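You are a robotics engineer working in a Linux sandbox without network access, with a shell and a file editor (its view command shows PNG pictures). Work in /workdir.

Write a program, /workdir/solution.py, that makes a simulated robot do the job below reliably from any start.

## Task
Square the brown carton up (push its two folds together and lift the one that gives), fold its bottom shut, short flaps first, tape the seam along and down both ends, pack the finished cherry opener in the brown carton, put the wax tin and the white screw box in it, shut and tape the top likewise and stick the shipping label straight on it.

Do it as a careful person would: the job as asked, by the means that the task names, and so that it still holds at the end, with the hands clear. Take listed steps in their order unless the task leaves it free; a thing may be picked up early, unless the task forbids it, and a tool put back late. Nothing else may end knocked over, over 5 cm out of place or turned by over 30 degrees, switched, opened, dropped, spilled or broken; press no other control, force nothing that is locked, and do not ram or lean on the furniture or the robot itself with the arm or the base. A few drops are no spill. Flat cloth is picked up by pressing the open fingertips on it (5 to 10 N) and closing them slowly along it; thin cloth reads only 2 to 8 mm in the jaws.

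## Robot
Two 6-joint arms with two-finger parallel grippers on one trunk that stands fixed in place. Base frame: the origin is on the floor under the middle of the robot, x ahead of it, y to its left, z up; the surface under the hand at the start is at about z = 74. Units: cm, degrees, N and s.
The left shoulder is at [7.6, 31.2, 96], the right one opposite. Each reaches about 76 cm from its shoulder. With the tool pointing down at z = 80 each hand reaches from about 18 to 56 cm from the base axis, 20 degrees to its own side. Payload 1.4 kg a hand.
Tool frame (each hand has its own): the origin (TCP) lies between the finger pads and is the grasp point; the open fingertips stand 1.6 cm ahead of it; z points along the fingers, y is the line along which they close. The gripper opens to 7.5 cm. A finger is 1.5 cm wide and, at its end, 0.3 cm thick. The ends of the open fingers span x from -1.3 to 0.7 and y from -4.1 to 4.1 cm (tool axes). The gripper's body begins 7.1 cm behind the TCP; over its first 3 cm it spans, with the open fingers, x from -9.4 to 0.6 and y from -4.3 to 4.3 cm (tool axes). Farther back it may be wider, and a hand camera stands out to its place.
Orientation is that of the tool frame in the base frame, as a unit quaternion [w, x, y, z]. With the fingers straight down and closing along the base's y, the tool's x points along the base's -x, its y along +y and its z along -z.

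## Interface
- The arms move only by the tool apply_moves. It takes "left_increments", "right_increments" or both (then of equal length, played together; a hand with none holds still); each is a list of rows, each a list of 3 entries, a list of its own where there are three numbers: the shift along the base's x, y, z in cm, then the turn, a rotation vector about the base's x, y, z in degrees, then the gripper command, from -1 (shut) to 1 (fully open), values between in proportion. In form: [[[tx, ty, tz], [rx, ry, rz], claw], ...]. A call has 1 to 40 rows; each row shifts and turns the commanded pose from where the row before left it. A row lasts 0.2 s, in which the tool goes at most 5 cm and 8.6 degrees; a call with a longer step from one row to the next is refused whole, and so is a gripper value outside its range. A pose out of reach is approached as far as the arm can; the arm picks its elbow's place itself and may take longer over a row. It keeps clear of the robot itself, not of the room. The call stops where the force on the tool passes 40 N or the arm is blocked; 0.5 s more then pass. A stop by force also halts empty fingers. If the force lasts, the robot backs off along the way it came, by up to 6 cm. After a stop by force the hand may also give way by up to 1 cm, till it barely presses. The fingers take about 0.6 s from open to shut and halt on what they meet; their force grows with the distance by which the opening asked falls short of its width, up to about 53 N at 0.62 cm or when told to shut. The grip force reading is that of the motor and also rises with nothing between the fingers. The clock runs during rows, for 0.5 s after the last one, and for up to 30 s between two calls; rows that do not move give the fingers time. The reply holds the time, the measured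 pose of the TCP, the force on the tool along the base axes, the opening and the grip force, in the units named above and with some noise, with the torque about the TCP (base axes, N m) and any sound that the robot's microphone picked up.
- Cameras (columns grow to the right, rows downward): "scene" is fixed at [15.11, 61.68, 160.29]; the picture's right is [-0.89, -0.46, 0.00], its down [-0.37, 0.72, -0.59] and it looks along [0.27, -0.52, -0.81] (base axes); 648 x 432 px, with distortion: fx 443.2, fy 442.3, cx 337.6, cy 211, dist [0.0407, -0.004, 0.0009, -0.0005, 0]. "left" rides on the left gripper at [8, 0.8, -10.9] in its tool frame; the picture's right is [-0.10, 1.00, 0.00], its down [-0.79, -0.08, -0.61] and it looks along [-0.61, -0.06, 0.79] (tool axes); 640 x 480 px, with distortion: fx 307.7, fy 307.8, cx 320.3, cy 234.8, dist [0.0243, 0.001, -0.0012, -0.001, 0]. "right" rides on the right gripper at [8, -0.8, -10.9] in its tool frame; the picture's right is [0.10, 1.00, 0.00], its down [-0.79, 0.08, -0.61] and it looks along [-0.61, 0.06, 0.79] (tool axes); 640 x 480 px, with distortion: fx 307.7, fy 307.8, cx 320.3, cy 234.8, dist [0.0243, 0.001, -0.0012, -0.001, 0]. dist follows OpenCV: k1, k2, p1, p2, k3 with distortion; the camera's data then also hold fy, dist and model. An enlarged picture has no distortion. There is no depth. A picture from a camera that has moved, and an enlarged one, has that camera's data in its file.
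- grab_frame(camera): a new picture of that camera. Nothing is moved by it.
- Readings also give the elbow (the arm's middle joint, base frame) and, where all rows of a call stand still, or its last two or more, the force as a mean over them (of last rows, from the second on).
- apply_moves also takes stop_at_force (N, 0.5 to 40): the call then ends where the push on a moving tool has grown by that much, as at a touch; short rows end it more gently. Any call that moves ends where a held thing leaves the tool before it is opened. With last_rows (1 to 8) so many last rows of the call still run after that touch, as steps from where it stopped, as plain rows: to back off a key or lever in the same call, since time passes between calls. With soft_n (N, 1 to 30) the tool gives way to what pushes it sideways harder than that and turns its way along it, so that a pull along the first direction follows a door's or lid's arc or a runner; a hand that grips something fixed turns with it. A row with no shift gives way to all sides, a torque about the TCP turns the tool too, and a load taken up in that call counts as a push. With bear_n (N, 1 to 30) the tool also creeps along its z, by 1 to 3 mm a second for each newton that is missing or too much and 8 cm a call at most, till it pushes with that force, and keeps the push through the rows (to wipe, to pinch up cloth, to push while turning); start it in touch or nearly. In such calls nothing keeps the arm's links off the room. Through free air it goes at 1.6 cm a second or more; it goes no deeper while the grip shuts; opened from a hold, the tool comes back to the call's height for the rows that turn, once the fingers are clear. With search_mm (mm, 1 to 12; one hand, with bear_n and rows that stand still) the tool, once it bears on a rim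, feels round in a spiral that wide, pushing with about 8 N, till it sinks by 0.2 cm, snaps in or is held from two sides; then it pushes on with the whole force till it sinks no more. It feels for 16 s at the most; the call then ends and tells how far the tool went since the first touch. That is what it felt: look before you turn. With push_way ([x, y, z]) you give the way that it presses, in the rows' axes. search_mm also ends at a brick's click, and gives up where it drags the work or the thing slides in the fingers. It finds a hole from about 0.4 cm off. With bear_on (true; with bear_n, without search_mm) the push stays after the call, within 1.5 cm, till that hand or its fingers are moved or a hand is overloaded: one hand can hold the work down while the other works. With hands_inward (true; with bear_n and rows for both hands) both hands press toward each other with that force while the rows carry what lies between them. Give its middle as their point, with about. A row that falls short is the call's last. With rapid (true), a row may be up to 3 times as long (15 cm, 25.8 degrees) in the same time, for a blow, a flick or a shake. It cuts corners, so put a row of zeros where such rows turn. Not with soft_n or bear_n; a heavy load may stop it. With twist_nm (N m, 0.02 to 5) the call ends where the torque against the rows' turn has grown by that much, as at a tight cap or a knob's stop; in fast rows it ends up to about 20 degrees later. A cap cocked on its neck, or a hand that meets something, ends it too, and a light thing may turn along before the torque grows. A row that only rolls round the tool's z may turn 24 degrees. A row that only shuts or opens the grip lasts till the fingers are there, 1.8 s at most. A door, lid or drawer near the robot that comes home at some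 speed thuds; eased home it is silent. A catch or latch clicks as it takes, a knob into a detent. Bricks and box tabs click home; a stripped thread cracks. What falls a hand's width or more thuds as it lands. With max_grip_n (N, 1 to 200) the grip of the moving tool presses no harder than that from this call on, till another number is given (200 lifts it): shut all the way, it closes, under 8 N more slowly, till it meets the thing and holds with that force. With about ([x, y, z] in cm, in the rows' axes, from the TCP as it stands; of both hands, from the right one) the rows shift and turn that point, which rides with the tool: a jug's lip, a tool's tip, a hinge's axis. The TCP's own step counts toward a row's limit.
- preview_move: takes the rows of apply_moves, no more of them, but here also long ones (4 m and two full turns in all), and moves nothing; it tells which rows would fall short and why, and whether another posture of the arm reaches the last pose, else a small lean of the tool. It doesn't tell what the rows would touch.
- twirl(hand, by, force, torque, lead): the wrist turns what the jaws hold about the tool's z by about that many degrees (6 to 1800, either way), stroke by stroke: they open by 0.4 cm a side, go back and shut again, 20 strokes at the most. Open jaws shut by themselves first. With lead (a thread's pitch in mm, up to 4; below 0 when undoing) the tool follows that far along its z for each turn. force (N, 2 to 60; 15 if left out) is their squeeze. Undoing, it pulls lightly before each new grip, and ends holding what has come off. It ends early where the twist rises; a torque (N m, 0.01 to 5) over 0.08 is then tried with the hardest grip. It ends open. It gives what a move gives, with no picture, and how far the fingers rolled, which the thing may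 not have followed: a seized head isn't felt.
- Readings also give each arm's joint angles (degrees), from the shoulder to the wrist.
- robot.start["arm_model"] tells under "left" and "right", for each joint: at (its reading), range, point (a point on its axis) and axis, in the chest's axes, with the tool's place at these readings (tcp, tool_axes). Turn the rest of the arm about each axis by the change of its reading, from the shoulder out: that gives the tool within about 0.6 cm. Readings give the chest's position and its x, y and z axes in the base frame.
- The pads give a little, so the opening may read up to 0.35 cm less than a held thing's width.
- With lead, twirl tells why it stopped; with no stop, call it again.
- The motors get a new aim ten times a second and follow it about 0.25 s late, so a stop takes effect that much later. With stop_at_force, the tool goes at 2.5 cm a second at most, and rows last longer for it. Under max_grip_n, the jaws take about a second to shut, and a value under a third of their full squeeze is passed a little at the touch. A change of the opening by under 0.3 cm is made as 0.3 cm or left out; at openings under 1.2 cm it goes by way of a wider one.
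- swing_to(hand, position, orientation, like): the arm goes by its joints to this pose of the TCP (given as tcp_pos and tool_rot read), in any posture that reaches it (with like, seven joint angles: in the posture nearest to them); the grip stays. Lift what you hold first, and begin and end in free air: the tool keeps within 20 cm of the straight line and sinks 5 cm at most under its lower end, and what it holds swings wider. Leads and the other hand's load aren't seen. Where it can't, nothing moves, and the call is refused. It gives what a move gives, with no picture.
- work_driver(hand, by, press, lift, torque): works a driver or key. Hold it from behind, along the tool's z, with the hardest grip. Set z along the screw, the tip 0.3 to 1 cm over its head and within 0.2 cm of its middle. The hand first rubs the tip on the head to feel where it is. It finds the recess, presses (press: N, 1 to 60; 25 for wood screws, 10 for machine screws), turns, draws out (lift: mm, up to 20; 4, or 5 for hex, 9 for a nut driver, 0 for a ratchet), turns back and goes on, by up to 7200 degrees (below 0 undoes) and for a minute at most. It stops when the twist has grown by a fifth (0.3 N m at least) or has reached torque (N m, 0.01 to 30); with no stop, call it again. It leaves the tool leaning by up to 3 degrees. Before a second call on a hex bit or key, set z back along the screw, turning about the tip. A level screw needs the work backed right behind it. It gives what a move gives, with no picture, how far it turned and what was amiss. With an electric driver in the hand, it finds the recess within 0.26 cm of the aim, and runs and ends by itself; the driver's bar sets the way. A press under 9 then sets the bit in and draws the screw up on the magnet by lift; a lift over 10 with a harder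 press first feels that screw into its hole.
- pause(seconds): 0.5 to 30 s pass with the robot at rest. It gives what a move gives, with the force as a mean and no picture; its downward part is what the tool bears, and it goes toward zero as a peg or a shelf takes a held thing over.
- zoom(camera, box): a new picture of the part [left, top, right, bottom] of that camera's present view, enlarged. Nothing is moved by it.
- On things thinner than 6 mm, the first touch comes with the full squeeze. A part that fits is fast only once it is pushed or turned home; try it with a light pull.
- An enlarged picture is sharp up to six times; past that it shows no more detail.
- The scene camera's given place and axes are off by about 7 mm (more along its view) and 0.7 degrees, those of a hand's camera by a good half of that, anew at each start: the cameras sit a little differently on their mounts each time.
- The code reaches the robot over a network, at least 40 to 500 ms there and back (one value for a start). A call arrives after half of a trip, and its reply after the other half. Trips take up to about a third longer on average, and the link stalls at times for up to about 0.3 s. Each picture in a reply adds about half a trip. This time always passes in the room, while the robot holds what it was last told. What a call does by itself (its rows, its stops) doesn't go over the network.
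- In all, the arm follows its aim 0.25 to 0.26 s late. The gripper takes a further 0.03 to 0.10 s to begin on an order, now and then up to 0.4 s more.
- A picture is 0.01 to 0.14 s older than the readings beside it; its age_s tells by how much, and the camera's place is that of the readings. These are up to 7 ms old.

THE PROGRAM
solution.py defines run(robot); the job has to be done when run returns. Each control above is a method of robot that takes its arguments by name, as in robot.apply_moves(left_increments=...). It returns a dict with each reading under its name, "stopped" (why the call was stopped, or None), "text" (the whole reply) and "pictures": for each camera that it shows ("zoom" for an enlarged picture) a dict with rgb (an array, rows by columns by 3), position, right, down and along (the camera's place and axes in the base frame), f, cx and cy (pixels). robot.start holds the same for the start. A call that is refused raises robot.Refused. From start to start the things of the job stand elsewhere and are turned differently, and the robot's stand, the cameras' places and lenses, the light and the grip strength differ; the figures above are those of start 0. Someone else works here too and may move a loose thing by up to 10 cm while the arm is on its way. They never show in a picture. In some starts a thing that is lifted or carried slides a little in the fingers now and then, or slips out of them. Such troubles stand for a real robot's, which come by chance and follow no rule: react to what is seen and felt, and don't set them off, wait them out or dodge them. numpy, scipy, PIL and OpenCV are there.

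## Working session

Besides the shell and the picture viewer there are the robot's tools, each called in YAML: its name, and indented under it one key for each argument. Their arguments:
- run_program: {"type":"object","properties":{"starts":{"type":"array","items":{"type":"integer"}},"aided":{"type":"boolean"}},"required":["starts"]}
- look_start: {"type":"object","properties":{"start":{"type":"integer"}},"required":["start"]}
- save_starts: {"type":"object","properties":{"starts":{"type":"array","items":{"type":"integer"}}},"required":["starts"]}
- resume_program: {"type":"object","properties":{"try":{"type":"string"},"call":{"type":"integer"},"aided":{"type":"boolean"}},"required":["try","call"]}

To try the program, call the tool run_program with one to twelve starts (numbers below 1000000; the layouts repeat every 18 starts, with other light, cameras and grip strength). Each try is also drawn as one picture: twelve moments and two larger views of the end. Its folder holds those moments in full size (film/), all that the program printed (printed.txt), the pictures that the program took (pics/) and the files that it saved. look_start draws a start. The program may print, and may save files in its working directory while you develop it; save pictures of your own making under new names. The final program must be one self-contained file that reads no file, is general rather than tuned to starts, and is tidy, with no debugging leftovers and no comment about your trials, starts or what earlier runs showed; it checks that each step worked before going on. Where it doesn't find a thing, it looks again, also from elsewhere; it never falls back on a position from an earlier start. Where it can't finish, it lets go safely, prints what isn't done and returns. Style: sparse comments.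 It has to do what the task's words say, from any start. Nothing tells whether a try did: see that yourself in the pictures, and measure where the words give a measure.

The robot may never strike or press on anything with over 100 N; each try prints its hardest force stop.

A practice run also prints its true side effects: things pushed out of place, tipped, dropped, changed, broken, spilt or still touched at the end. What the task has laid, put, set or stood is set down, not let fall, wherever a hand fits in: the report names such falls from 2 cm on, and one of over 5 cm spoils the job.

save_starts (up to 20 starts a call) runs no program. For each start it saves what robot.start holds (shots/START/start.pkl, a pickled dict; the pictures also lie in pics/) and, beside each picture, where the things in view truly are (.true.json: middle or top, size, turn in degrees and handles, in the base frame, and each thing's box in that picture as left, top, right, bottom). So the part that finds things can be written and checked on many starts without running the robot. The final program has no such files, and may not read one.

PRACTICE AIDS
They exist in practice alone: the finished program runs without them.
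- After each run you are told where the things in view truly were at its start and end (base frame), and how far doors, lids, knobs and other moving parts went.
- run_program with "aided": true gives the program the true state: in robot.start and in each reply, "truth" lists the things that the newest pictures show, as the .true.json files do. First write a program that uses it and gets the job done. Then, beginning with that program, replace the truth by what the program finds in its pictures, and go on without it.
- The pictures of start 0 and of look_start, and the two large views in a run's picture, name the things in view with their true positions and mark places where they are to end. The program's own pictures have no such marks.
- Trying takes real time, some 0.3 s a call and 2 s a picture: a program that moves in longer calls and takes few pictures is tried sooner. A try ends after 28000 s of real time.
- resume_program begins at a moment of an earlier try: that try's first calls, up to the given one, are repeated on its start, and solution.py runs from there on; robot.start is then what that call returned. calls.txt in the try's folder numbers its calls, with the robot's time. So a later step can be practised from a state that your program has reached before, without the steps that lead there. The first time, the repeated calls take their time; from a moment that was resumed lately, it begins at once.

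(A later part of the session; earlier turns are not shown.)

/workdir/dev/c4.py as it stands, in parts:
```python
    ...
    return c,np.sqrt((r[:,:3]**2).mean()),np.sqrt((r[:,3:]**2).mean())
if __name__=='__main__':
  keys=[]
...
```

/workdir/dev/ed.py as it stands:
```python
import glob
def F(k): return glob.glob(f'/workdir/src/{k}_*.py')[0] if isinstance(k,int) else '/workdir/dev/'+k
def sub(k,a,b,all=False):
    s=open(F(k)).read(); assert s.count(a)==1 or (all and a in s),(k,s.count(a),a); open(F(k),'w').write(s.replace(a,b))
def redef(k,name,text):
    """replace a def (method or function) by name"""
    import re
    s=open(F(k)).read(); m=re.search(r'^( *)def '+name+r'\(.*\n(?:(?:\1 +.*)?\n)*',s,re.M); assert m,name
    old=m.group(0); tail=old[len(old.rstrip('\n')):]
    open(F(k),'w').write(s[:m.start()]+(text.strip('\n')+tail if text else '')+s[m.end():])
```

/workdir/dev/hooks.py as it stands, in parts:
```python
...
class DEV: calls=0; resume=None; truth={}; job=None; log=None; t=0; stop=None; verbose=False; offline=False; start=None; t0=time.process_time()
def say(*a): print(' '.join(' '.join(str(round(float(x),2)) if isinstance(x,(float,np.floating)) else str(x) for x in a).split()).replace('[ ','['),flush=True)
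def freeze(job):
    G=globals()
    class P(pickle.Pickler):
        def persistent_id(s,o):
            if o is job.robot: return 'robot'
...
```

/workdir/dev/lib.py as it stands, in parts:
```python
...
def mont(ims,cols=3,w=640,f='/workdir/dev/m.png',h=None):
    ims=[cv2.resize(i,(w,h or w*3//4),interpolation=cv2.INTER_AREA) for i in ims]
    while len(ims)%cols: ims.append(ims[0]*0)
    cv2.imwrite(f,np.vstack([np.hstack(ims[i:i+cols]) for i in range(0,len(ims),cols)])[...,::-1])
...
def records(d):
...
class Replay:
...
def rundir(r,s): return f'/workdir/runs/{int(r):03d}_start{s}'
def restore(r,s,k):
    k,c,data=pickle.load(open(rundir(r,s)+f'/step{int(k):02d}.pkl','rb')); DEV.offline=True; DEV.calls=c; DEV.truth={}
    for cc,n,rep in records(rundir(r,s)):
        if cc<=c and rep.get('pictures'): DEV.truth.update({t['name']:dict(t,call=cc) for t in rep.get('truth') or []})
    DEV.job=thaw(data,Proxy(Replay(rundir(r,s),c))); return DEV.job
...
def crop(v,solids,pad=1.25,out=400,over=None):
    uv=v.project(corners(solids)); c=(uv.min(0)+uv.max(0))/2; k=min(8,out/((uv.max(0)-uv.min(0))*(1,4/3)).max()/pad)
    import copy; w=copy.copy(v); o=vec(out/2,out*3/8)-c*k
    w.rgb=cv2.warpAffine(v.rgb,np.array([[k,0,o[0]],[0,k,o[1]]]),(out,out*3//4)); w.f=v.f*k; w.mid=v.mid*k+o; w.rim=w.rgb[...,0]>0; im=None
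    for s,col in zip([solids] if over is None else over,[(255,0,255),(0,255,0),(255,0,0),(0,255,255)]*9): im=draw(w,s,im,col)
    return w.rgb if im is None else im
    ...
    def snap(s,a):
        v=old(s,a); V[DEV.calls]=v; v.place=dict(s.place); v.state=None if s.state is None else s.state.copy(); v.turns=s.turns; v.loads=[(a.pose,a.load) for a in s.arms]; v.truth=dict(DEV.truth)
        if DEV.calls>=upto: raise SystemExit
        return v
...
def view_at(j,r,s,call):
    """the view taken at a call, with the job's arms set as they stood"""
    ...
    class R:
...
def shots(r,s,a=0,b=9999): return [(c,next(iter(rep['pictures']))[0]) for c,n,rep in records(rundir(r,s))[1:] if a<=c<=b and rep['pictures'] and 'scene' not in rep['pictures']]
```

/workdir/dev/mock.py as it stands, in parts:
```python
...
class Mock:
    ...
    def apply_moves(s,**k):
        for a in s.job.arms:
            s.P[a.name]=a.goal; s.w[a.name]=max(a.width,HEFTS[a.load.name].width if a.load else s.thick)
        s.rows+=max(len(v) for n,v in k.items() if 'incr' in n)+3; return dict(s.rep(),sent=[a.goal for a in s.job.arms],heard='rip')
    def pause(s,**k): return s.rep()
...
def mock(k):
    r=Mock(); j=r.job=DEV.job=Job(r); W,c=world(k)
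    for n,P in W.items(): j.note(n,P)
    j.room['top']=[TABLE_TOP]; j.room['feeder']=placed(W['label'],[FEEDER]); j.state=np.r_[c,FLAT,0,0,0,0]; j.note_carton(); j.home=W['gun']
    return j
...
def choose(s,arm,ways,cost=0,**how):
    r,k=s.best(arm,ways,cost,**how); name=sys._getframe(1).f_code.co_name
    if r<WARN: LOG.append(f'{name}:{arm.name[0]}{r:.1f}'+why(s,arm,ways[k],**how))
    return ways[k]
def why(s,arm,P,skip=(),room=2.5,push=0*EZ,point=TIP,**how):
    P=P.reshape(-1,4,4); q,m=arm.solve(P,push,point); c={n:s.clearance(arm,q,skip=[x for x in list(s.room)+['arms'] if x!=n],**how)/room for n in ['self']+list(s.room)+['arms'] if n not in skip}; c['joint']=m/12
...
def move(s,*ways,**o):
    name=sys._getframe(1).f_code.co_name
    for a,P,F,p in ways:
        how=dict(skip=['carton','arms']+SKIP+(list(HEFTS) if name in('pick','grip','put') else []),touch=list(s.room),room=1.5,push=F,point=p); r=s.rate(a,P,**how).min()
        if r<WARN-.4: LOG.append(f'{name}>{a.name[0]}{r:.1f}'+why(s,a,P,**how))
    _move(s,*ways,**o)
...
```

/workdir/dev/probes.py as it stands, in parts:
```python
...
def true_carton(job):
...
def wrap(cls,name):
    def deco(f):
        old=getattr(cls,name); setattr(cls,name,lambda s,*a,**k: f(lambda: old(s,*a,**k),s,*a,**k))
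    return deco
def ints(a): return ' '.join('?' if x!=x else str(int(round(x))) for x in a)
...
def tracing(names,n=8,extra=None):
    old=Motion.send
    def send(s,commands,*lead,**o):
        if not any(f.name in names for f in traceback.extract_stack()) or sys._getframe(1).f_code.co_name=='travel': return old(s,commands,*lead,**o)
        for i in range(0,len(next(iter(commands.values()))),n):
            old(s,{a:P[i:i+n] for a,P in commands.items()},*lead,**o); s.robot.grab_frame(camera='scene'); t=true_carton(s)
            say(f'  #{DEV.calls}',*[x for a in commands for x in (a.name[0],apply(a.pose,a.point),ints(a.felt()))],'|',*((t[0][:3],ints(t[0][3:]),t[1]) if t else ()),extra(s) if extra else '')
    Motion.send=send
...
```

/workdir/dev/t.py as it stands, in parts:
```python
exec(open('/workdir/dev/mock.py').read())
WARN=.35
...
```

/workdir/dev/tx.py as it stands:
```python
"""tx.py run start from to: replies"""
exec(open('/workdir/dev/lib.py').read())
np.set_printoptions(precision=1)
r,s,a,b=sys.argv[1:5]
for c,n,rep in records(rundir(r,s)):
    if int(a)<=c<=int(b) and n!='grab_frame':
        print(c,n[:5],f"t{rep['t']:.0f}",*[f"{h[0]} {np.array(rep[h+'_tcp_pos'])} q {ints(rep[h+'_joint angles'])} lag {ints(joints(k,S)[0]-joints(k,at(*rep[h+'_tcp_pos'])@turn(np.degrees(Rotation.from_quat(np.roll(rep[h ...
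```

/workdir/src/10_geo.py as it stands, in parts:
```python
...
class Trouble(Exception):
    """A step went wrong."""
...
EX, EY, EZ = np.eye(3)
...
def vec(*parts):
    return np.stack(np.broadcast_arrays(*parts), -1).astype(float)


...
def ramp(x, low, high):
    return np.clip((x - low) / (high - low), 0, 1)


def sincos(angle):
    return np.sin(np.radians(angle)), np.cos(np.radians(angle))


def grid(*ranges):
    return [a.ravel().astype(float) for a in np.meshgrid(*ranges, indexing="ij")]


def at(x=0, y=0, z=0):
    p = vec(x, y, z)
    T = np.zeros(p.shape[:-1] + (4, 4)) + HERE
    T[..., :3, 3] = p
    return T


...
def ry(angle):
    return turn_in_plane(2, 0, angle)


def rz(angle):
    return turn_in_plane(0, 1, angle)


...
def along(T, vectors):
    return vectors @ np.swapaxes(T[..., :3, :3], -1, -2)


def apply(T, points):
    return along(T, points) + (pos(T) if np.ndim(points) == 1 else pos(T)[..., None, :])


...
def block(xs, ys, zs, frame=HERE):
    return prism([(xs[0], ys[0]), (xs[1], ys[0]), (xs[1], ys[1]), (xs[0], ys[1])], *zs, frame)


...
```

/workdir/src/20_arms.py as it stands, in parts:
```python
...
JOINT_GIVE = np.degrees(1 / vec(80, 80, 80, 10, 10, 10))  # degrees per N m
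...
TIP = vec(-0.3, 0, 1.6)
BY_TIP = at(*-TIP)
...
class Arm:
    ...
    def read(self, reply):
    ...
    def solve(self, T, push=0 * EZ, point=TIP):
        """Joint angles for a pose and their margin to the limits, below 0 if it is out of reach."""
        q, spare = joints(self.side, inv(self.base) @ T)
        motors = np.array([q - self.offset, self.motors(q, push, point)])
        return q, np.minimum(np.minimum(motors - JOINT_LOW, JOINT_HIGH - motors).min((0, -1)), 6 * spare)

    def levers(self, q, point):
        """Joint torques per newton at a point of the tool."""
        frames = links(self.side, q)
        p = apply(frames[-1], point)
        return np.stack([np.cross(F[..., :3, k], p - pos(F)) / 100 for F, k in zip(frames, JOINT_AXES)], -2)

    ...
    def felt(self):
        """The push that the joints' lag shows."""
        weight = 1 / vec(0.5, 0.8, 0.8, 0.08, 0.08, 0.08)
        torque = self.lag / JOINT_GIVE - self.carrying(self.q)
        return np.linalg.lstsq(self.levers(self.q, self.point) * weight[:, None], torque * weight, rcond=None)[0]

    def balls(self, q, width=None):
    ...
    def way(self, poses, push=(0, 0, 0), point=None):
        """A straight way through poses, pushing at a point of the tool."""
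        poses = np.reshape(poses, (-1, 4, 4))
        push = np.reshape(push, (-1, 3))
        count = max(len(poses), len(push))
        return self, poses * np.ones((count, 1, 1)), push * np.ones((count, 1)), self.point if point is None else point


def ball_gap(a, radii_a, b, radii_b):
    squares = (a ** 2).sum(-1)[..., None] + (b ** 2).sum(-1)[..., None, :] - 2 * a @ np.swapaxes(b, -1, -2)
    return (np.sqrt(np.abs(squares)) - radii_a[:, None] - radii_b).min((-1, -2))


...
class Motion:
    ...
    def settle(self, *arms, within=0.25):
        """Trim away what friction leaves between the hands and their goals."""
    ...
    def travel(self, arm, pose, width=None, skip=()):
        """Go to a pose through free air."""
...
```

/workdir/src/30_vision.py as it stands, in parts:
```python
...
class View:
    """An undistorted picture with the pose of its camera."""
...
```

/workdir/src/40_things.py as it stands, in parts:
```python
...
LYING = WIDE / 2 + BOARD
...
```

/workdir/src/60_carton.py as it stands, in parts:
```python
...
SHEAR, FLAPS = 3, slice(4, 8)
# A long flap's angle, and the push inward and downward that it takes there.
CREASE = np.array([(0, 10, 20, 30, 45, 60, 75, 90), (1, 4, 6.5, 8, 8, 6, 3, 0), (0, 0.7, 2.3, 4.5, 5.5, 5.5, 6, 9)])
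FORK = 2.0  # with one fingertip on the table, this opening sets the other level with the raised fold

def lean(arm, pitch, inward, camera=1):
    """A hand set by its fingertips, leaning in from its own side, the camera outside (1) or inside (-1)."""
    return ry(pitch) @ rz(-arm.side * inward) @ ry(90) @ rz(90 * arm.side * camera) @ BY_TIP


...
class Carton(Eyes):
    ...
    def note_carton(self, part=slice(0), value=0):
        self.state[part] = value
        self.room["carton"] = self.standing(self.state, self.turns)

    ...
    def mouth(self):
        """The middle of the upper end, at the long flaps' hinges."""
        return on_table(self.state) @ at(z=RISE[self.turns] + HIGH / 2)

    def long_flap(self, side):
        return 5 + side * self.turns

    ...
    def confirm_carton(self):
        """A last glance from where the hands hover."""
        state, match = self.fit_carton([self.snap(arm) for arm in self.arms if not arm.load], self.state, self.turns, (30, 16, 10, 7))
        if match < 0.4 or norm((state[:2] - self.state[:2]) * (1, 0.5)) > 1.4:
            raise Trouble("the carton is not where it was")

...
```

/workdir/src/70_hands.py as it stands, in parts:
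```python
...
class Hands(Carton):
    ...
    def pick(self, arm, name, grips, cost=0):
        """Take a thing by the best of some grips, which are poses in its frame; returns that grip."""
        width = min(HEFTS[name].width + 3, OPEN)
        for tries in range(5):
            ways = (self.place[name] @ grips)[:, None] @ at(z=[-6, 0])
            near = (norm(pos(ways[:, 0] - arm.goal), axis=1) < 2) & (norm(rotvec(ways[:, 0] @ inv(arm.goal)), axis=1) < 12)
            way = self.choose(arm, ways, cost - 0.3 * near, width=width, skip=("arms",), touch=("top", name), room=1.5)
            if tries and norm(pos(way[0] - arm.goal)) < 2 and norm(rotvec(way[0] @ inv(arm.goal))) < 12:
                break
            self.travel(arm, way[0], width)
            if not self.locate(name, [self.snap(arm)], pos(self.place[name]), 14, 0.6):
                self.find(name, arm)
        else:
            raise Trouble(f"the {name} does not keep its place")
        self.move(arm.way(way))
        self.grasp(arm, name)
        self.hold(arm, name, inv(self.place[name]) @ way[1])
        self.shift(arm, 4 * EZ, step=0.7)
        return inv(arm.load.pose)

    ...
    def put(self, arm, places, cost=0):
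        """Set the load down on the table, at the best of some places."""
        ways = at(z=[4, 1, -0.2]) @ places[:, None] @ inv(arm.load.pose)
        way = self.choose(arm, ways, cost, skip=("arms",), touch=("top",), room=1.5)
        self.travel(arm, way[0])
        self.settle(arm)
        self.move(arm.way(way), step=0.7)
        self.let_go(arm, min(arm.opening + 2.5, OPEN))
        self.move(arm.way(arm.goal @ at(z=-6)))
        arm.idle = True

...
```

```bash
cd /workdir && dev/py dev/tx.py 71 14 361 378 | cut -c1-200 | sed 's/o0.0[0-9]* g[0-9]*//g'; ls runs/071_start14/film | tr '\n' ' '
```

```text
361 apply t695 l [24.5 -0.8 87.5] q 70 3 0 138 0 105 -34 lag 0 0 0 0 0 0 F 0 0 1  | r [49.6 -3.5 92.8] q 30 25 0 94 22 74 -58 lag 0 0 0 0 0 0 F -4 -2 -1  |  
362 apply t700 l [26.6 -0.7 87.4] q 66 5 0 136 0 103 -37 lag 0 0 0 0 0 0 F 1 0 1  | r [39.8 -3.2 86.5] q 39 16 0 122 3 80 -51 lag 0 2 1 3 0 0 F -3 -2 7  |  
363 pause t710 l [26.5 -0.7 87.4] q 66 5 0 136 0 103 -37 lag 0 0 0 0 0 0 F 0 0 0  | r [39.8 -3.2 86.5] q 39 16 0 122 3 80 -51 lag 0 2 1 3 0 0 F -3 -2 7  |  
364 apply t712 l [24.7 -0.9 87.3] q 70 4 0 137 0 105 -35 lag 0 0 0 0 0 0 F 0 -1 -1  | r [39.9 -3.1 92.7] q 39 9 0 115 16 81 -51 lag 0 -1 0 1 0 0 F 3 3 0  |  
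366 apply t715 l [ 25.5  10.5 103.8] q 72 -38 0 141 34 123 -99 lag 0 0 0 0 0 0 F 0 -1 1  | r [39.9 -3.  92.9] q 40 9 0 115 16 81 -51 lag 0 0 -1 1 0 0 F 1 0 -1  |  
368 apply t717 l [ 25.5  10.4 103.8] q 72 -38 0 141 34 123 -99 lag 0 0 0 0 0 0 F -1 -1 1  | r [ 28.2 -18.1 105.9] q 46 -32 0 120 60 102 -87 lag 0 0 0 1 0 0 F 0 0 1  |  
370 apply t722 l [ 25.5  10.5 103.7] q 72 -38 0 141 34 123 -99 lag 0 0 0 0 0 0 F -1 -1 0  | r [47.8 -3.3 86.4] q 25 58 0 47 66 68 5 lag 0 1 -3 2 0 0 F -1 -2 -1  |  
371 apply t726 l [25.3  0.9 94.9] q 56 -17 0 142 4 78 -44 lag 0 0 -1 0 0 0 F -4 2 -2  | r [47.8 -3.3 86.4] q 25 58 0 47 66 68 5 lag 0 1 -3 1 0 0 F -2 -1 0  |  
374 apply t727 l [25.5  0.6 95.2] q 56 -17 0 141 4 78 -44 lag 0 0 0 0 0 0 F -2 2 -1  | r [47.8 -3.3 86.4] q 25 58 0 47 66 68 5 lag 0 1 -3 2 0 0 F -2 -1 0  |  
375 apply t731 l [35.   0.4 89.5] q 38 12 0 119 14 59 -48 lag 0 3 2 4 0 -1 F 1 2 11  | r [45.5 -2.9 86.1] q 26 53 0 57 61 68 7 lag 0 0 -1 0 0 0 F 1 1 0  |  
376 pause t741 l [35.   0.4 89.5] q 38 12 0 118 14 59 -48 lag 0 3 2 4 0 -1 F 0 1 13  | r [45.6 -2.9 86.1] q 26 53 0 57 61 68 7 lag 0 0 0 0 0 0 F 1 1 1  |  
377 apply t743 l [33.4  0.  95.5] q 41 1 0 119 18 62 -49 lag 0 0 0 0 0 0 F 0 0 -1  | r [47.6 -2.9 86.5] q 25 59 0 45 67 68 6 lag 0 1 -1 1 0 -1 F -2 0 0  |  
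00_306s.png 01_344s.png 02_386s.png 03_408s.png 04_453s.png 05_508s.png 06_567s.png 07_632s.png 08_710s.png 09_748s.png 10_842s.png 11_919s.png 
```

```bash
cd /workdir && cat >> dev/probes.py <<'E'
def once(n=0):
    left=[n]
    @wrap(Job,'back_off')
    def _(go,s,e):
        go(); left[0]-=1
        if left[0]<0: raise SystemExit
E
cat > dev/x.py <<'E'
once(); tracing(['crease'],4,lambda s: true_carton(s) and true_carton(s)[2])
E
python3 dev/build.py x.py from=71:14:11 stop=12
```

```text
resume 071_start14 call 352
1705 lines
```

resume_program:
  try: "071_start14"
  call: 352
  aided: true

```text
start 14: the program ran to its end; ended at 758 s after 55 calls; force stops 0; side effects: none; picture: runs/072_start14/film.png
truly, at the start (base frame, cm): brown carton middle [35.8, 0.5, 74.2], turned -96.0 degrees; finished cherry opener middle [40.0, 30.8, 76.0], turned 174.0 degrees; brown carton inside top [30.3, 1.1, 82.6], turned -96.0 degrees; wax tin middle [60.0, 28.8, 75.1], turned -141.0 degrees; white screw box middle [63.5, 18.6, 75.0], turned 111.0 degrees; shipping label middle [63.3, -39.1, 81.5], turned -77.0 degrees; brown carton back wall middle [34.0, -15.9, 75.1], turned to 178.0 degrees (shut 90.0, open 0.0); brown carton back bottom flap middle [23.8, -14.8, 75.1], turned to 0.0 degrees (shut 90.0, open 0.0); brown carton front bottom flap middle [25.6, 1.6, 74.2], turned to 0.0 degrees (shut 90.0, open 0.0); brown carton back top flap middle [44.1, -17.0, 75.1], turned to 0.0 degrees (shut 90.0, open 0.0); brown carton left wall middle [36.5, 7.2, 74.9], turned to 2.0 degrees (shut 90.0, open 0.0); brown carton front top flap middle [46.0, -0.6, 74.2], turned to 0.0 degrees (shut 90.0, open 0.0); brown carton left bottom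 flap middle [26.7, 8.3, 74.9], turned to 0.0 degrees (shut 90.0, open 0.0); brown carton left top flap middle [46.3, 6.1, 74.9], turned to 0.0 degrees (shut 90.0, open 0.0); wax rag middle [53.5, 59.3, 90.1], its own corners [[42.7, 69.8, 90.1], [42.8, 49.1, 90.1], [63.7, 49.1, 90.1], [63.6, 69.9, 90.1]], 100% lying open; blue tape gun middle [40.4, -42.6, 76.9], turned 10.0 degrees
truly, at the end (base frame, cm): brown carton middle [42.9, -1.2, 80.2], turned -99.0 degrees; finished cherry opener middle [40.0, 30.8, 76.0], turned 174.0 degrees; wax tin middle [60.0, 28.8, 75.1], turned -141.0 degrees; white screw box middle [63.5, 18.6, 75.0], turned 111.0 degrees; shipping label middle [63.3, -39.1, 81.5], turned -77.0 degrees; brown carton right top flap middle [32.8, -10.8, 85.5], turned to 95.1 degrees (shut 90.0, open 0.0); brown carton right wall middle [32.2, -15.0, 80.2], turned to 89.3 degrees (shut 90.0, open 0.0); brown carton front top flap middle [39.6, -0.7, 88.8], turned to 53.4 degrees (shut 90.0, open 0.0); brown carton back top flap middle [27.4, 1.1, 90.3], turned to 16.4 degrees (shut 90.0, open 0.0); brown carton left top flap middle [36.3, 10.9, 85.5], turned to 95.7 degrees (shut 90.0, open 0.0); brown carton right bottom flap middle [32.8, -10.8, 74.8], turned to 92.7 degrees (shut 90.0, open 0.0); brown carton back wall middle [26.2, 1.3, 80.2], turned to 90.7 degrees (shut 90.0, open 0.0); brown carton left wall middle [36.9, 15.1, 80.2], turned to 89.3 degrees (shut 90.0, open 0.0); brown carton front bottom flap middle [38.8, -0.5, 74.2], turned to 90.4 degrees (shut 90.0, open 0.0); brown carton back bottom flap middle [30.4, 0.6, 74.2], turned to 90.1 degrees (shut 90.0, open 0.0); brown carton left bottom flap middle [36.3, 10.9, 74.8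], turned to 93.2 degrees (shut 90.0, open 0.0)
truly, parts that move: brown carton back wall turns from 90 (shut) to 0 (open) degrees: 178 at the start, 90.6 to 178 on the way, 90.7 at the end; brown carton back bottom flap turns from 90 (shut) to 0 (open) degrees: 0 at the start, 0 to 90.6 on the way, 90.1 at the end; brown carton front bottom flap turns from 90 (shut) to 0 (open) degrees: 0 at the start, 0 to 90.7 on the way, 90.4 at the end; brown carton back top flap turns from 90 (shut) to 0 (open) degrees: 0 at the start, 0 to 36.4 on the way, 16.4 at the end; brown carton left wall turns from 90 (shut) to 0 (open) degrees: 2 at the start, 2 to 89.4 on the way, 89.3 at the end; brown carton front top flap turns from 90 (shut) to 0 (open) degrees: 0 at the start, -1.3 to 90.6 on the way, 53.4 at the end; brown carton left bottom flap turns from 90 (shut) to 0 (open) degrees: 0 at the start, 0 to 98.2 on the way, 93.2 at the end; brown carton left top flap turns from 90 (shut) to 0 (open) degrees: 0 at the start, 0 to 159.8 on the way, 95.7 at the end
```

```bash
cd /workdir && dev/pr - | cut -c1-200
```

```text
--- 072_start14
== 11 fold the top's long flaps #352 t686 cpu0
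#356 see k-1 [37.4 0.2 -0.5] 89 1 92 2 92 d [-0.1 -0. 0.5] m0.93/5 | e [0.1 0.2 0.4] 89 1 96 1 96 tilt 90
#360 confirm [-0.1 -1.2 -0.5 0. ] 0.88
#362 r [50.2 0.1 92.9] -1 0 1 | [37.3 -0.1 -0.8] 89 1 96 1 96 90 80.2
#364 r [47.4 0.3 93.1] -1 -1 1 l [27.7 0.4 85. ] 2 -1 -3 | [37. 0. -1.4] 89 2 96 1 96 90 80.2
#366 r [44.4 0.4 92.9] -5 0 -2 l [28.2 0.5 85. ] 7 -1 -3 | [36.9 -0.1 -1.4] 89 21 96 1 96 90 80.2
#368 r [40.6 0.3 89.9] -8 -1 -3 l [28.6 0.7 85. ] 8 -1 -1 | [37.4 -0.1 -2.6] 89 64 96 1 95 90 80.2
#370 r [38.7 0.4 87.1] 0 1 -7 l [28.7 0.5 85.2] 3 -1 -1 | [37.5 -0.1 -2.6] 89 91 96 1 95 90 80.2
#372 r [39.9 0.8 87.1] 3 2 -9 l [28.3 0.2 85.1] 1 0 -1 | [38.5 0.5 -2.6] 89 91 97 1 95 90 80.2
#375 r [40.3 0.4 92.9] -2 -2 2 l [26.4 0.2 85. ] 0 0 0 | [38.3 0.1 -3.1] 89 54 96 1 95 90 80.2
#380 see k-1 [38.3 0.3 -2.4] 89 53 92 2 92 d [0.9 0.1 -2. ] m0.87/3 | e [0.1 0.2 0.7] 89 54 96 1 95 tilt 90
#386 l [27.8 0.7 93. ] 0 -1 -1 | [38.3 0.1 -3.1] 89 54 96 1 95 90 80.2
#388 l [29.8 0.3 93. ] 2 0 -1 r [47.5 -0.3 84. ] -2 -1 1 | [37.9 0.1 -2.6] 89 53 96 6 95 90 80.4
#390 l [32.5 0.7 91.9] 8 -1 -5 r [47.2 -0.5 83.8] -8 0 2 | [37.6 0.3 -4.3] 89 53 96 36 95 90 80.2
#392 l [36.6 1.6 89.1] 2 -1 -3 r [44.2 -0.2 84. ] -2 0 2 | [34.7 0.7 -6.6] 89 53 96 21 95 90 80.2
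#394 l [33.1 2.7 83.7] -1 0 -1 r [47. 0.1 84.4] 0 -1 1 | [34.8 0.8 -7.2] 89 61 96 17 95 90 80.2
#396 l [33.1 2.7 83.8] 0 0 0 r [47. 0.1 84.5] 0 -1 1 | [34.8 0.8 -7.2] 89 61 96 17 95 90 80.2
#399 l [34.8 0.5 93.1] 0 1 1 r [49.2 0.2 85.1] 0 0 0 | [34.7 0.9 -7.2] 89 53 96 16 95 90 80.2
#404 see k-1 [34.8 0.9 -6.7] 89 53 92 16 92 d [-3.5 0.6 -4.3] m0.87/3 | e [0.1 0.1 0.5] 89 53 96 16 95 tilt 90
#404 !! a long flap stands up fold_long_flaps
```

```bash
cd /workdir && cat > /tmp/e.py <<'E'
exec(open('/workdir/dev/ed.py').read())
sub(60,"""# A long flap's angle, and the push inward and downward that it takes there.
CREASE = np.array([(0, 10, 20, 30, 45, 60, 75, 90), (1, 4, 6.5, 8, 8, 6, 3, 0), (0, 0.7, 2.3, 4.5, 5.5, 5.5, 6, 9)])
""","""LEVER = 6.1  # how far from its hinge a long flap is pushed
""")
redef(60,'crease','''
    def crease(self, side, angle):
        """Fold the near (-1) or far (1) long flap with one hand, while the other props the opposite wall."""
        arm, prop = self.arms[::-side]
        hinge = self.mouth @ at(side * LYING)

        def hand(angle, pitch, slant, radius=LEVER, gap=0):
            flap = ry(-side * angle)
            return hinge @ flap @ at(side * (0.3 + gap), 0, radius) @ inv(flap) @ lean(arm, pitch + (side < 0) * angle / 4, slant)

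        pitch, slant = grid(np.arange(50, 106, 5), np.arange(25, 61, 5))
        options = hand(np.r_[angle, np.linspace(angle, 90, 6)], pitch[:, None], slant[:, None], gap=(3 + side) * (np.arange(7) == 0))
        k = self.choose(arm, options, (np.abs(pitch - 63 + 3 * side) + np.abs(slant - 40 + 5 * side)) / 60, skip=("carton", "arms"), width=0)
        hold = self.prop_poses(prop, -side, *arm.balls(arm.solve(options[k])[0], 0))
        self.travel(prop, hold[0], 0)
        self.travel(arm, options[k, 0], 0)
        self.confirm_carton()
        self.settle(*self.arms, within=0.3)
        self.move(arm.way(options[k, 1]), prop.way(hold[1]), step=0.9)

        # The crease softens as it bends, so the push is set square to the flap anew at each step.
        radius, force = LEVER, 0
        for _ in range(16):
            force, angle = np.clip(force + 3.5 * ramp(angle, 35, 15), 2, 13), min(angle + 12, 90)
            push = along(hinge @ ry(-side * angle), vec(-side * max(force, 9 * (angle == 90)), 0, np.clip(LEVER - radius, -2, 2)))
            self.move(arm.way(hand(angle, pitch[k], slant[k], radius), push), prop.way(hold[1], -push * (1, 1, 0)), step=0.9)
            if angle == 90:
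                break
            hinge = self.mouth @ at(side * LYING + (apply(prop.pose, TIP) - apply(prop.goal, TIP))[0])
            out, _, up = apply(inv(hinge) @ arm.pose, TIP)
            radius, angle = np.hypot(out, up), np.degrees(np.arctan2(-side * out, up)) + 3
            force = arm.felt() @ along(hinge @ ry(-side * angle), -side * EX)
            if abs(radius - LEVER) > 2.6:
                raise Trouble("the finger slid off a long flap")
        self.pause(10)
        self.move(arm.way(at(z=6.7) @ arm.goal), prop.way(hold[0]))
        self.note_carton(self.long_flap(side), 52)
        return self.snap(arm)

    def prop_poses(self, arm, side, centres, radii):
        """Before and on the near or far wall, clear of the balls that the other arm sweeps."""
        pitch, slant, roll = grid(np.arange(30, 111, 10), np.arange(15, 76, 10), np.arange(0, 181, 30))
        spots = self.mouth @ at(side * (LYING + vec(2.5, 0.5)), 0, -1.5)
        options = spots @ (lean(arm, pitch, slant) @ at(*TIP) @ rz(-arm.side * roll) @ BY_TIP)[:, None]
        apart = ball_gap(*arm.balls(arm.solve(options[:, 1])[0], 0), centres.reshape(-1, 3), np.tile(radii, len(centres)))
        return options[self.choose(arm, options, np.maximum(2 - apart, 0), push=-8 * side * EX, skip=("arms",), width=0, touch=("carton",), room=1)]
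''')
sub(20,"        return ways[k]\n","        return k\n")
sub('mock.py',"    return ways[k]\n","    return k\n")
sub('mock.py',"sent=[a.goal for a in s.job.arms]","sent=[a.goal for a in s.job.arms]")
sub(70,"""way = self.choose(arm, ways, cost - 0.3 * near, width=width, skip=("arms",), touch=("top", name), room=1.5)""","""way = ways[self.choose(arm, ways, cost - 0.3 * near, width=width, skip=("arms",), touch=("top", name), room=1.5)]""")
sub(70,"""way = self.choose(arm, ways, cost, skip=("arms",), touch=("top",), room=1.5)""","""way = ways[self.choose(arm, ways, cost, skip=("arms",), touch=("top",), room=1.5)]""")
E
python3 /tmp/e.py; grep -n "choose(" src/* | cut -c1-80; cat >> dev/probes.py <<'E'
DEV.cr=[]
@wrap(Job,'move')
def _(go,s,*w,**k):
    go(); f=sys._getframe(2)
    if f.f_code.co_name=='crease' and 'force' in f.f_locals: L=f.f_locals; DEV.cr.append(f"{L['angle']:.0f}/{L['radius']:.1f}/{L['force']:.0f}")
@wrap(Job,'crease')
def _(go,s,*a):
    DEV.cr.clear()
    try: return go()
    finally: say(f' #{DEV.calls} crease',*DEV.cr[1:-1])
E
echo 'once()' > dev/x.py; python3 dev/build.py x.py from=71:14:11
```

```text
src/20_arms.py:286:    def choose(self, arm, ways, cost=0, **how):
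src/60_carton.py:294:        k = self.choose(arm, options, (np.abs(pitch - 63 + 
src/60_carton.py:327:        return options[self.choose(arm, options, np.maximum
src/70_hands.py:40:            way = ways[self.choose(arm, ways, cost - 0.3 * ne
src/70_hands.py:65:        way = ways[self.choose(arm, ways, cost, skip=("arms",
resume 071_start14 call 352
1729 lines
```

resume_program:
  try: "071_start14"
  call: 352
  aided: true

```text
start 14: the program ran to its end; ended at 742 s after 36 calls; force stops 0; side effects: none; picture: runs/073_start14/film.png
truly, at the start (base frame, cm): brown carton middle [35.8, 0.5, 74.2], turned -96.0 degrees; finished cherry opener middle [40.0, 30.8, 76.0], turned 174.0 degrees; brown carton inside top [30.3, 1.1, 82.6], turned -96.0 degrees; wax tin middle [60.0, 28.8, 75.1], turned -141.0 degrees; white screw box middle [63.5, 18.6, 75.0], turned 111.0 degrees; shipping label middle [63.3, -39.1, 81.5], turned -77.0 degrees; brown carton back wall middle [34.0, -15.9, 75.1], turned to 178.0 degrees (shut 90.0, open 0.0); brown carton back bottom flap middle [23.8, -14.8, 75.1], turned to 0.0 degrees (shut 90.0, open 0.0); brown carton front bottom flap middle [25.6, 1.6, 74.2], turned to 0.0 degrees (shut 90.0, open 0.0); brown carton back top flap middle [44.1, -17.0, 75.1], turned to 0.0 degrees (shut 90.0, open 0.0); brown carton left wall middle [36.5, 7.2, 74.9], turned to 2.0 degrees (shut 90.0, open 0.0); brown carton front top flap middle [46.0, -0.6, 74.2], turned to 0.0 degrees (shut 90.0, open 0.0); brown carton left bottom flap middle [26.7, 8.3, 74.9], turned to 0.0 degrees (shut 90.0, open 0.0); brown carton left top flap middle [46.3, 6.1, 74.9], turned to 0.0 degrees (shut 90.0, open 0.0); wax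 rag middle [53.5, 59.3, 90.1], its own corners [[42.7, 69.8, 90.1], [42.8, 49.1, 90.1], [63.7, 49.1, 90.1], [63.6, 69.9, 90.1]], 100% lying open; blue tape gun middle [40.4, -42.6, 76.9], turned 10.0 degrees
truly, at the end (base frame, cm): brown carton middle [44.5, -2.8, 80.2], turned -102.0 degrees; finished cherry opener middle [40.0, 30.8, 76.0], turned 174.0 degrees; brown carton inside top [36.2, -1.0, 74.8], turned -102.0 degrees; wax tin middle [60.0, 28.8, 75.1], turned -141.0 degrees; white screw box middle [63.5, 18.6, 75.0], turned 111.0 degrees; shipping label middle [63.3, -39.1, 81.5], turned -77.0 degrees; brown carton back top flap middle [28.0, 0.6, 90.5], turned to 0.8 degrees (shut 90.0, open 0.0); brown carton left top flap middle [38.6, 9.7, 85.5], turned to 95.7 degrees (shut 90.0, open 0.0); brown carton right top flap middle [33.8, -11.8, 85.5], turned to 95.2 degrees (shut 90.0, open 0.0); brown carton front top flap middle [42.8, -2.4, 90.1], turned to 24.0 degrees (shut 90.0, open 0.0); brown carton back wall middle [27.9, 0.6, 80.2], turned to 90.7 degrees (shut 90.0, open 0.0); brown carton left wall middle [39.4, 13.8, 80.2], turned to 89.3 degrees (shut 90.0, open 0.0); brown carton right wall middle [33.0, -15.9, 80.2], turned to 89.3 degrees (shut 90.0, open 0.0); brown carton left bottom flap middle [38.6, 9.7, 74.8], turned to 93.0 degrees (shut 90.0, open 0.0); brown carton back bottom flap middle [32.0, -0.3, 74.2], turned to 90.1 degrees (shut 90.0, open 0.0); brown carton right bottom flap middle [33.8, -11.8, 74.8], turned to 92.9 degrees (shut 90.0, open 0.0)
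truly, parts that move: brown carton back wall turns from 90 (shut) to 0 (open) degrees: 178 at the start, 90.7 to 178 on the way, 90.7 at the end; brown carton back bottom flap turns from 90 (shut) to 0 (open) degrees: 0 at the start, 0 to 90.3 on the way, 90.1 at the end; brown carton front bottom flap turns from 90 (shut) to 0 (open) degrees: 0 at the start, 0 to 90.5 on the way, 90.4 at the end; brown carton back top flap turns from 90 (shut) to 0 (open) degrees: 0 at the start, 0 to 0.9 on the way, 0.8 at the end; brown carton left wall turns from 90 (shut) to 0 (open) degrees: 2 at the start, 2 to 89.3 on the way, 89.3 at the end; brown carton front top flap turns from 90 (shut) to 0 (open) degrees: 0 at the start, 0 to 44.1 on the way, 24 at the end; brown carton left bottom flap turns from 90 (shut) to 0 (open) degrees: 0 at the start, 0 to 94.7 on the way, 93 at the end; brown carton left top flap turns from 90 (shut) to 0 (open) degrees: 0 at the start, 0 to 96.2 on the way, 95.7 at the end
```

```bash
cd /workdir && dev/pr - | cut -c1-200
```

```text
--- 073_start14
== 11 fold the top's long flaps #352 t686 cpu0
#356 see k-1 [37.4 0.1 -0.4] 89 1 92 2 92 d [-0.1 -0.1 0.5] m0.93/5 | e [0.1 0.1 0.4] 89 1 96 1 96 tilt 90
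#381 crease 11/6.7/9 43/6.4/5 51/6.4/4 53/6.4/5 54/6.4/5 54/6.3/5 54/6.3/5 54/6.3/6 54/6.3/5 53/6.2/5 54/6.3/5 54/6.3/5 54/6.4/5 55/6.3/5 55/6.3/5
#385 see k-1 [36.4 -0. -9.5] 89 23 92 2 92 d [-1. -0.1 -9.1] m0.85/3 | e [0. 0.2 0.5] 89 24 96 1 95 tilt 90
#385 !! a long flap stands up fold_long_flaps
```

```bash
cd /workdir && cat > dev/c1.py <<'E'
exec(open('/workdir/dev/lib.py').read())
np.set_printoptions(precision=1)
r,s,k,a,b=map(int,sys.argv[1:6])
j=restore(r,s,k)
for c,n,rep in records(rundir(r,s)):
    if a<=c<=b and 'sent' in rep:
        for A,S in zip(j.arms,rep['sent']): A.sent=S; A.read(rep)
        say(c,*[x for A in j.arms for x in (A.name[0],apply(A.pose,TIP),'cmd',apply(A.sent,TIP)-apply(A.read_pose,TIP),'lag',A.lag,'F',A.felt(),ints(rep[A.name+'_force']))])
E
cp dev/c1.py dev/tips.py; dev/py dev/tips.py 73 14 11 362 368
```

```text
362 l [27.7 0. 84.7] cmd [0.7 0.1 0.1] lag [0.9 0.8 -0.4 -0.7 0.2 0.8] F [6.8 -6.7 -6.9] -3 1 1 r [47.1 0.1 93.2] cmd [-1. -0.1 -0.5] lag [0.2 -0.2 0.2 2. 0.6 0.4] F [-2.3 -0.9 0.7] 6 2 1
363 l [27.7 0.1 84.5] cmd [2.1 0.2 1.3] lag [1.1 0.5 -0.9 -2.6 3.7 1. ] F [8.3 -4.1 -4.2] -8 0 0 r [45.8 0.2 93.2] cmd [-3.4 -0.2 -2.3] lag [1.1 0.3 0.9 5.8 2.4 1.3] F [-5.3 -1. -0.4] 6 -1 2
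364 l [29.1 1. 84.5] cmd [2.5 -0.1 2.7] lag [1.3 -0.4 -1.3 -3.8 3.7 1.6] F [7.3 -2.3 -1.3] -5 1 -1 r [43.8 0.1 92.2] cmd [-2.6 -0.3 -1.3] lag [0.3 -0.2 0.7 4.7 3.2 0.8] F [-5.4 -0.8 1.1] 1 -1 0
365 l [29.1 0.7 84.9] cmd [0.8 -0.3 1. ] lag [0.6 -0.2 -0.7 -0.9 0.5 0.8] F [3.5 -2.5 -2.2] -1 1 1 r [43. 0. 91.6] cmd [-3.3 -0.9 -2.9] lag [0.8 1. 1.2 5.9 2. 0.8] F [-3.5 -0.4 -2.6] 5 1 6
366 l [29.1 0.6 84.9] cmd [0.5 -0.2 0.7] lag [0.3 -0.2 -0.7 -0.2 0.4 0.5] F [2.2 -1.5 -1.5] -1 1 0 r [42.8 0.1 91.5] cmd [-3.7 -1.1 -3.4] lag [0.6 1.3 1.4 6.4 2.7 1.2] F [-3.4 0.3 -3.7] 1 -1 4
367 l [29.1 0.6 84.9] cmd [0.6 -0.2 0.7] lag [0.3 -0.2 -0.7 -0.4 0.7 0.6] F [2.4 -1.3 -1.4] -1 1 -1 r [42.7 0.1 91.4] cmd [-3.8 -1.2 -3.5] lag [0.7 1.4 1.3 6.9 2.5 1.2] F [-3.6 -0. -3.8] 5 -1 6
368 l [29. 0.5 85. ] cmd [0.7 -0.2 0.7] lag [0.5 -0.1 -0.6 -0.8 0.6 0.5] F [3.1 -2.1 -2. ] 0 1 -1 r [42.7 0.1 91.3] cmd [-3.6 -1.1 -3.3] lag [0.5 1.2 1.5 6.2 2.7 0.9] F [-3.4 0.3 -3.5] 0 -4 6
```

```bash
cd /workdir && cat > dev/cs.py <<'E'
exec(open('/workdir/dev/mock.py').read())
def setup(turns,side):
    j=mock(14); j.turns=turns; j.sealed=turns<0; j.note_carton(slice(8),(37,0,0,90,0,92,0,92)); arm,prop=j.arms[::-side]; hinge=j.mouth@at(side*LYING)
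    def hand(angle,pitch,slant,radius=6.1,gap=0):
        flap=ry(-side*angle); return hinge@flap@at(side*(.3+gap),0,radius)@inv(flap)@lean(arm,pitch+(side<0)*angle/4,slant)
    pitch,slant=grid(np.arange(50,106,5),np.arange(25,61,5))
    O=hand(np.r_[0,np.linspace(0,90,6)],pitch[:,None],slant[:,None],gap=(3+side)*(np.arange(7)==0))
    k=j.choose(arm,O,(np.abs(pitch-63+3*side)+np.abs(slant-40+5*side))/60,skip=("carton","arms"),width=0)
    hold=j.prop_poses(prop,-side,*arm.balls(arm.solve(O[k])[0],0))
    def C(a,P):
        L=a.levers(a.solve(P)[0],TIP)*(-side,1,1); return np.swapaxes(L,-1,-2)@(L*np.radians(JOINT_GIVE*1.1)[:,None])*100
    return inv(C(arm,hand(np.arange(91.),pitch[k],slant[k]))),1/C(prop,hold[1])[0,0],(pitch[k],slant[k])
def sim(S,plan,n=300,seed=0,nominal=False):
    K,kp,_=S; R=np.random.RandomState(seed); z=0 if nominal else 1
    sc=1+z*R.uniform(-.3,.25,n); mu=.38+z*R.uniform(-.08,.08,n); err=z*R.randn(n,3)*(.5,.3,.3); bias=z*R.randn(n,3)*.8; pb=z*R.randn(n)*1.
    a=np.zeros(n); top=a.copy(); xc=a.copy(); p=vec(a-.3,0,plan(0)[0])+err*(0,1,1); T=np.zeros((n,2)); lo=a+9; hi=a.copy()
    for A in np.r_[np.linspace(0,90,1500),[90]*150]:
        r0,N0,t0,share=plan(A); s,c=sincos(A); push=vec(N0*c+t0*s,0,-N0*s+t0*c)
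        F=push+bias+(vec(r0*s,0,r0*c)+err-p)@K[int(A)]
        s,c=sincos(a); nrm=vec(c,0,-s); rad=vec(s,0,c); d=p-vec(xc,0,0); r=(d*rad).sum(1); N=np.maximum((d*nrm).sum(1),0)*40*(hi<8.3)
        lo=np.where(a<80,np.minimum(lo,r),lo); hi=np.where(a<82,np.maximum(hi,r),hi)
        T*=np.minimum(1,mu*N/(norm(T,axis=1)+1e-9))[:,None]; G=N[:,None]*nrm+T[:,:1]*rad+T[:,1:]*EY
        top=np.maximum(top,a); M=sc*6.7*(np.interp(top,(0,13,21,32,42,63,77,88,90,95),(0,4,6.8,9.7,9.5,7.5,4.9,3.9,3.9,30))-.3*(top-a))
        da=(N*r-np.maximum(M,0))/45*.012; f=G[:,0]-share*push[0]-pb-kp*xc; dx=np.sign(f)*np.maximum(abs(f)-.37*(1.5-G[:,2]),0)*.012
        dp=(F-G)*.012; p+=dp; xc+=dx; a+=np.degrees(da); T+=30*vec(((dp-vec(dx,0,0))*rad).sum(1),dp[:,1])
    return f'{(top>84).mean():.2f} e{(hi>8.3).mean():.2f} r{np.median(lo):.1f}-{np.median(hi):.1f}'
def old(A):
    X=(0,10,20,30,45,60,75,90); fx=np.interp(A,X,(1,4,6.5,8,8,6,3,0)); fz=np.interp(A,X,(0,.7,2.3,4.5,5.5,5.5,6,9)); s,c=sincos(A)
    return np.interp(A,(45,90),(6.45,5.2)),fx*c+fz*s,fx*s-fz*c,1
def new(r,k,t,share,r1=None): return lambda A:(np.interp(A,(45,90),(r,r1 or r)),k*np.interp(A,(0,13,30,45,75,90),(.5,4,9.4,9.4,6.5,8)),t*np.interp(A,(10,30,65,90),(0,1,1,0)),share)
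if __name__=='__main__':
    SS=[setup(t,s) for t in(1,-1) for s in(1,-1)]; print([(round(S[1],1),S[2]) for S in SS])
    print('old nom',*[sim(S,old,2,nominal=True) for S in SS],sep=' | ');print('old',*[sim(S,old) for S in SS],sep=' | ')
    for P in [(6.2,1,0,1),(6.2,1,1,1),(6.2,1.15,0,1),(6.2,1.15,0,.7),(6.2,1.15,1,.7),(6.7,1.1,0,1),(6.7,1.1,0,.7),(6.2,1.3,0,.7),(6.5,1.1,0,.85,5.3)]: print(P,*[sim(S,new(*P)) for S in SS],sep=' | ')
E
dev/py dev/cs.py
```

```text
[(np.float64(4.9), (np.float64(60.0), np.float64(35.0))), (np.float64(1.7), (np.float64(65.0), np.float64(45.0))), (np.float64(1.9), (np.float64(60.0), np.float64(35.0))), (np.float64(1.5), (np.float64(65.0), np.float64(45.0)))]
old nom | 0.00 e0.00 r1.2-6.6 | 1.00 e0.00 r6.4-6.6 | 0.00 e0.00 r0.0-6.6 | 1.00 e0.00 r6.4-6.6
old | 0.27 e0.10 r1.6-6.7 | 0.93 e0.04 r6.2-6.7 | 0.25 e0.14 r0.7-6.8 | 0.94 e0.04 r6.2-6.7
(6.2, 1, 0, 1) | 0.26 e0.01 r2.4-6.5 | 0.82 e0.00 r5.9-6.4 | 0.25 e0.03 r1.2-6.5 | 0.89 e0.00 r5.9-6.4
(6.2, 1, 1, 1) | 0.27 e0.04 r2.5-6.5 | 0.94 e0.01 r6.0-6.4 | 0.24 e0.06 r1.3-6.5 | 0.96 e0.01 r6.0-6.4
(6.2, 1.15, 0, 1) | 0.40 e0.11 r5.4-6.7 | 0.95 e0.01 r6.0-6.4 | 0.34 e0.19 r5.3-6.8 | 0.97 e0.01 r6.0-6.4
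(6.2, 1.15, 0, 0.7) | 0.44 e0.05 r4.6-6.7 | 0.90 e0.00 r6.0-6.4 | 0.40 e0.08 r3.8-6.7 | 0.94 e0.00 r6.0-6.4
(6.2, 1.15, 1, 0.7) | 0.42 e0.11 r5.6-6.7 | 0.96 e0.01 r6.0-6.4 | 0.40 e0.14 r5.7-6.8 | 0.98 e0.00 r6.0-6.4
(6.7, 1.1, 0, 1) | 0.39 e0.20 r5.8-7.3 | 0.97 e0.01 r6.5-6.9 | 0.36 e0.24 r5.5-7.3 | 0.98 e0.01 r6.5-6.9
(6.7, 1.1, 0, 0.7) | 0.40 e0.14 r6.0-7.2 | 0.97 e0.00 r6.5-6.9 | 0.36 e0.19 r6.0-7.3 | 0.98 e0.00 r6.5-6.9
(6.2, 1.3, 0, 0.7) | 0.54 e0.19 r5.9-7.3 | 0.97 e0.01 r6.0-6.5 | 0.49 e0.24 r6.0-7.4 | 0.99 e0.00 r6.0-6.4
(6.5, 1.1, 0, 0.85, 5.3) | 0.38 e0.08 r2.9-6.9 | 0.92 e0.00 r6.2-6.6 | 0.35 e0.13 r2.6-6.9 | 0.95 e0.00 r6.2-6.6
```

```bash
cd /workdir && cat > dev/c1.py <<'E'
exec(open('/workdir/dev/lib.py').read())
ims=[]
for c,n,r in records(rundir(72,14)):
    if c in (386,388,390,392):
        p=r['pictures']['scene']; v=View(dict(p,rgb=cv2.imread(p['file'])[...,::-1])); ims.append(crop(v,[block((24,48),(-12,12),(76,102))],1,440,over=[]))
j=restore(72,14,11)
for c,_ in shots(72,14,383,385): ims.append(view_at(j,72,14,c).rgb)
mont(ims,3,440)
E
dev/py dev/c1.py
```

```text
(no output)
```

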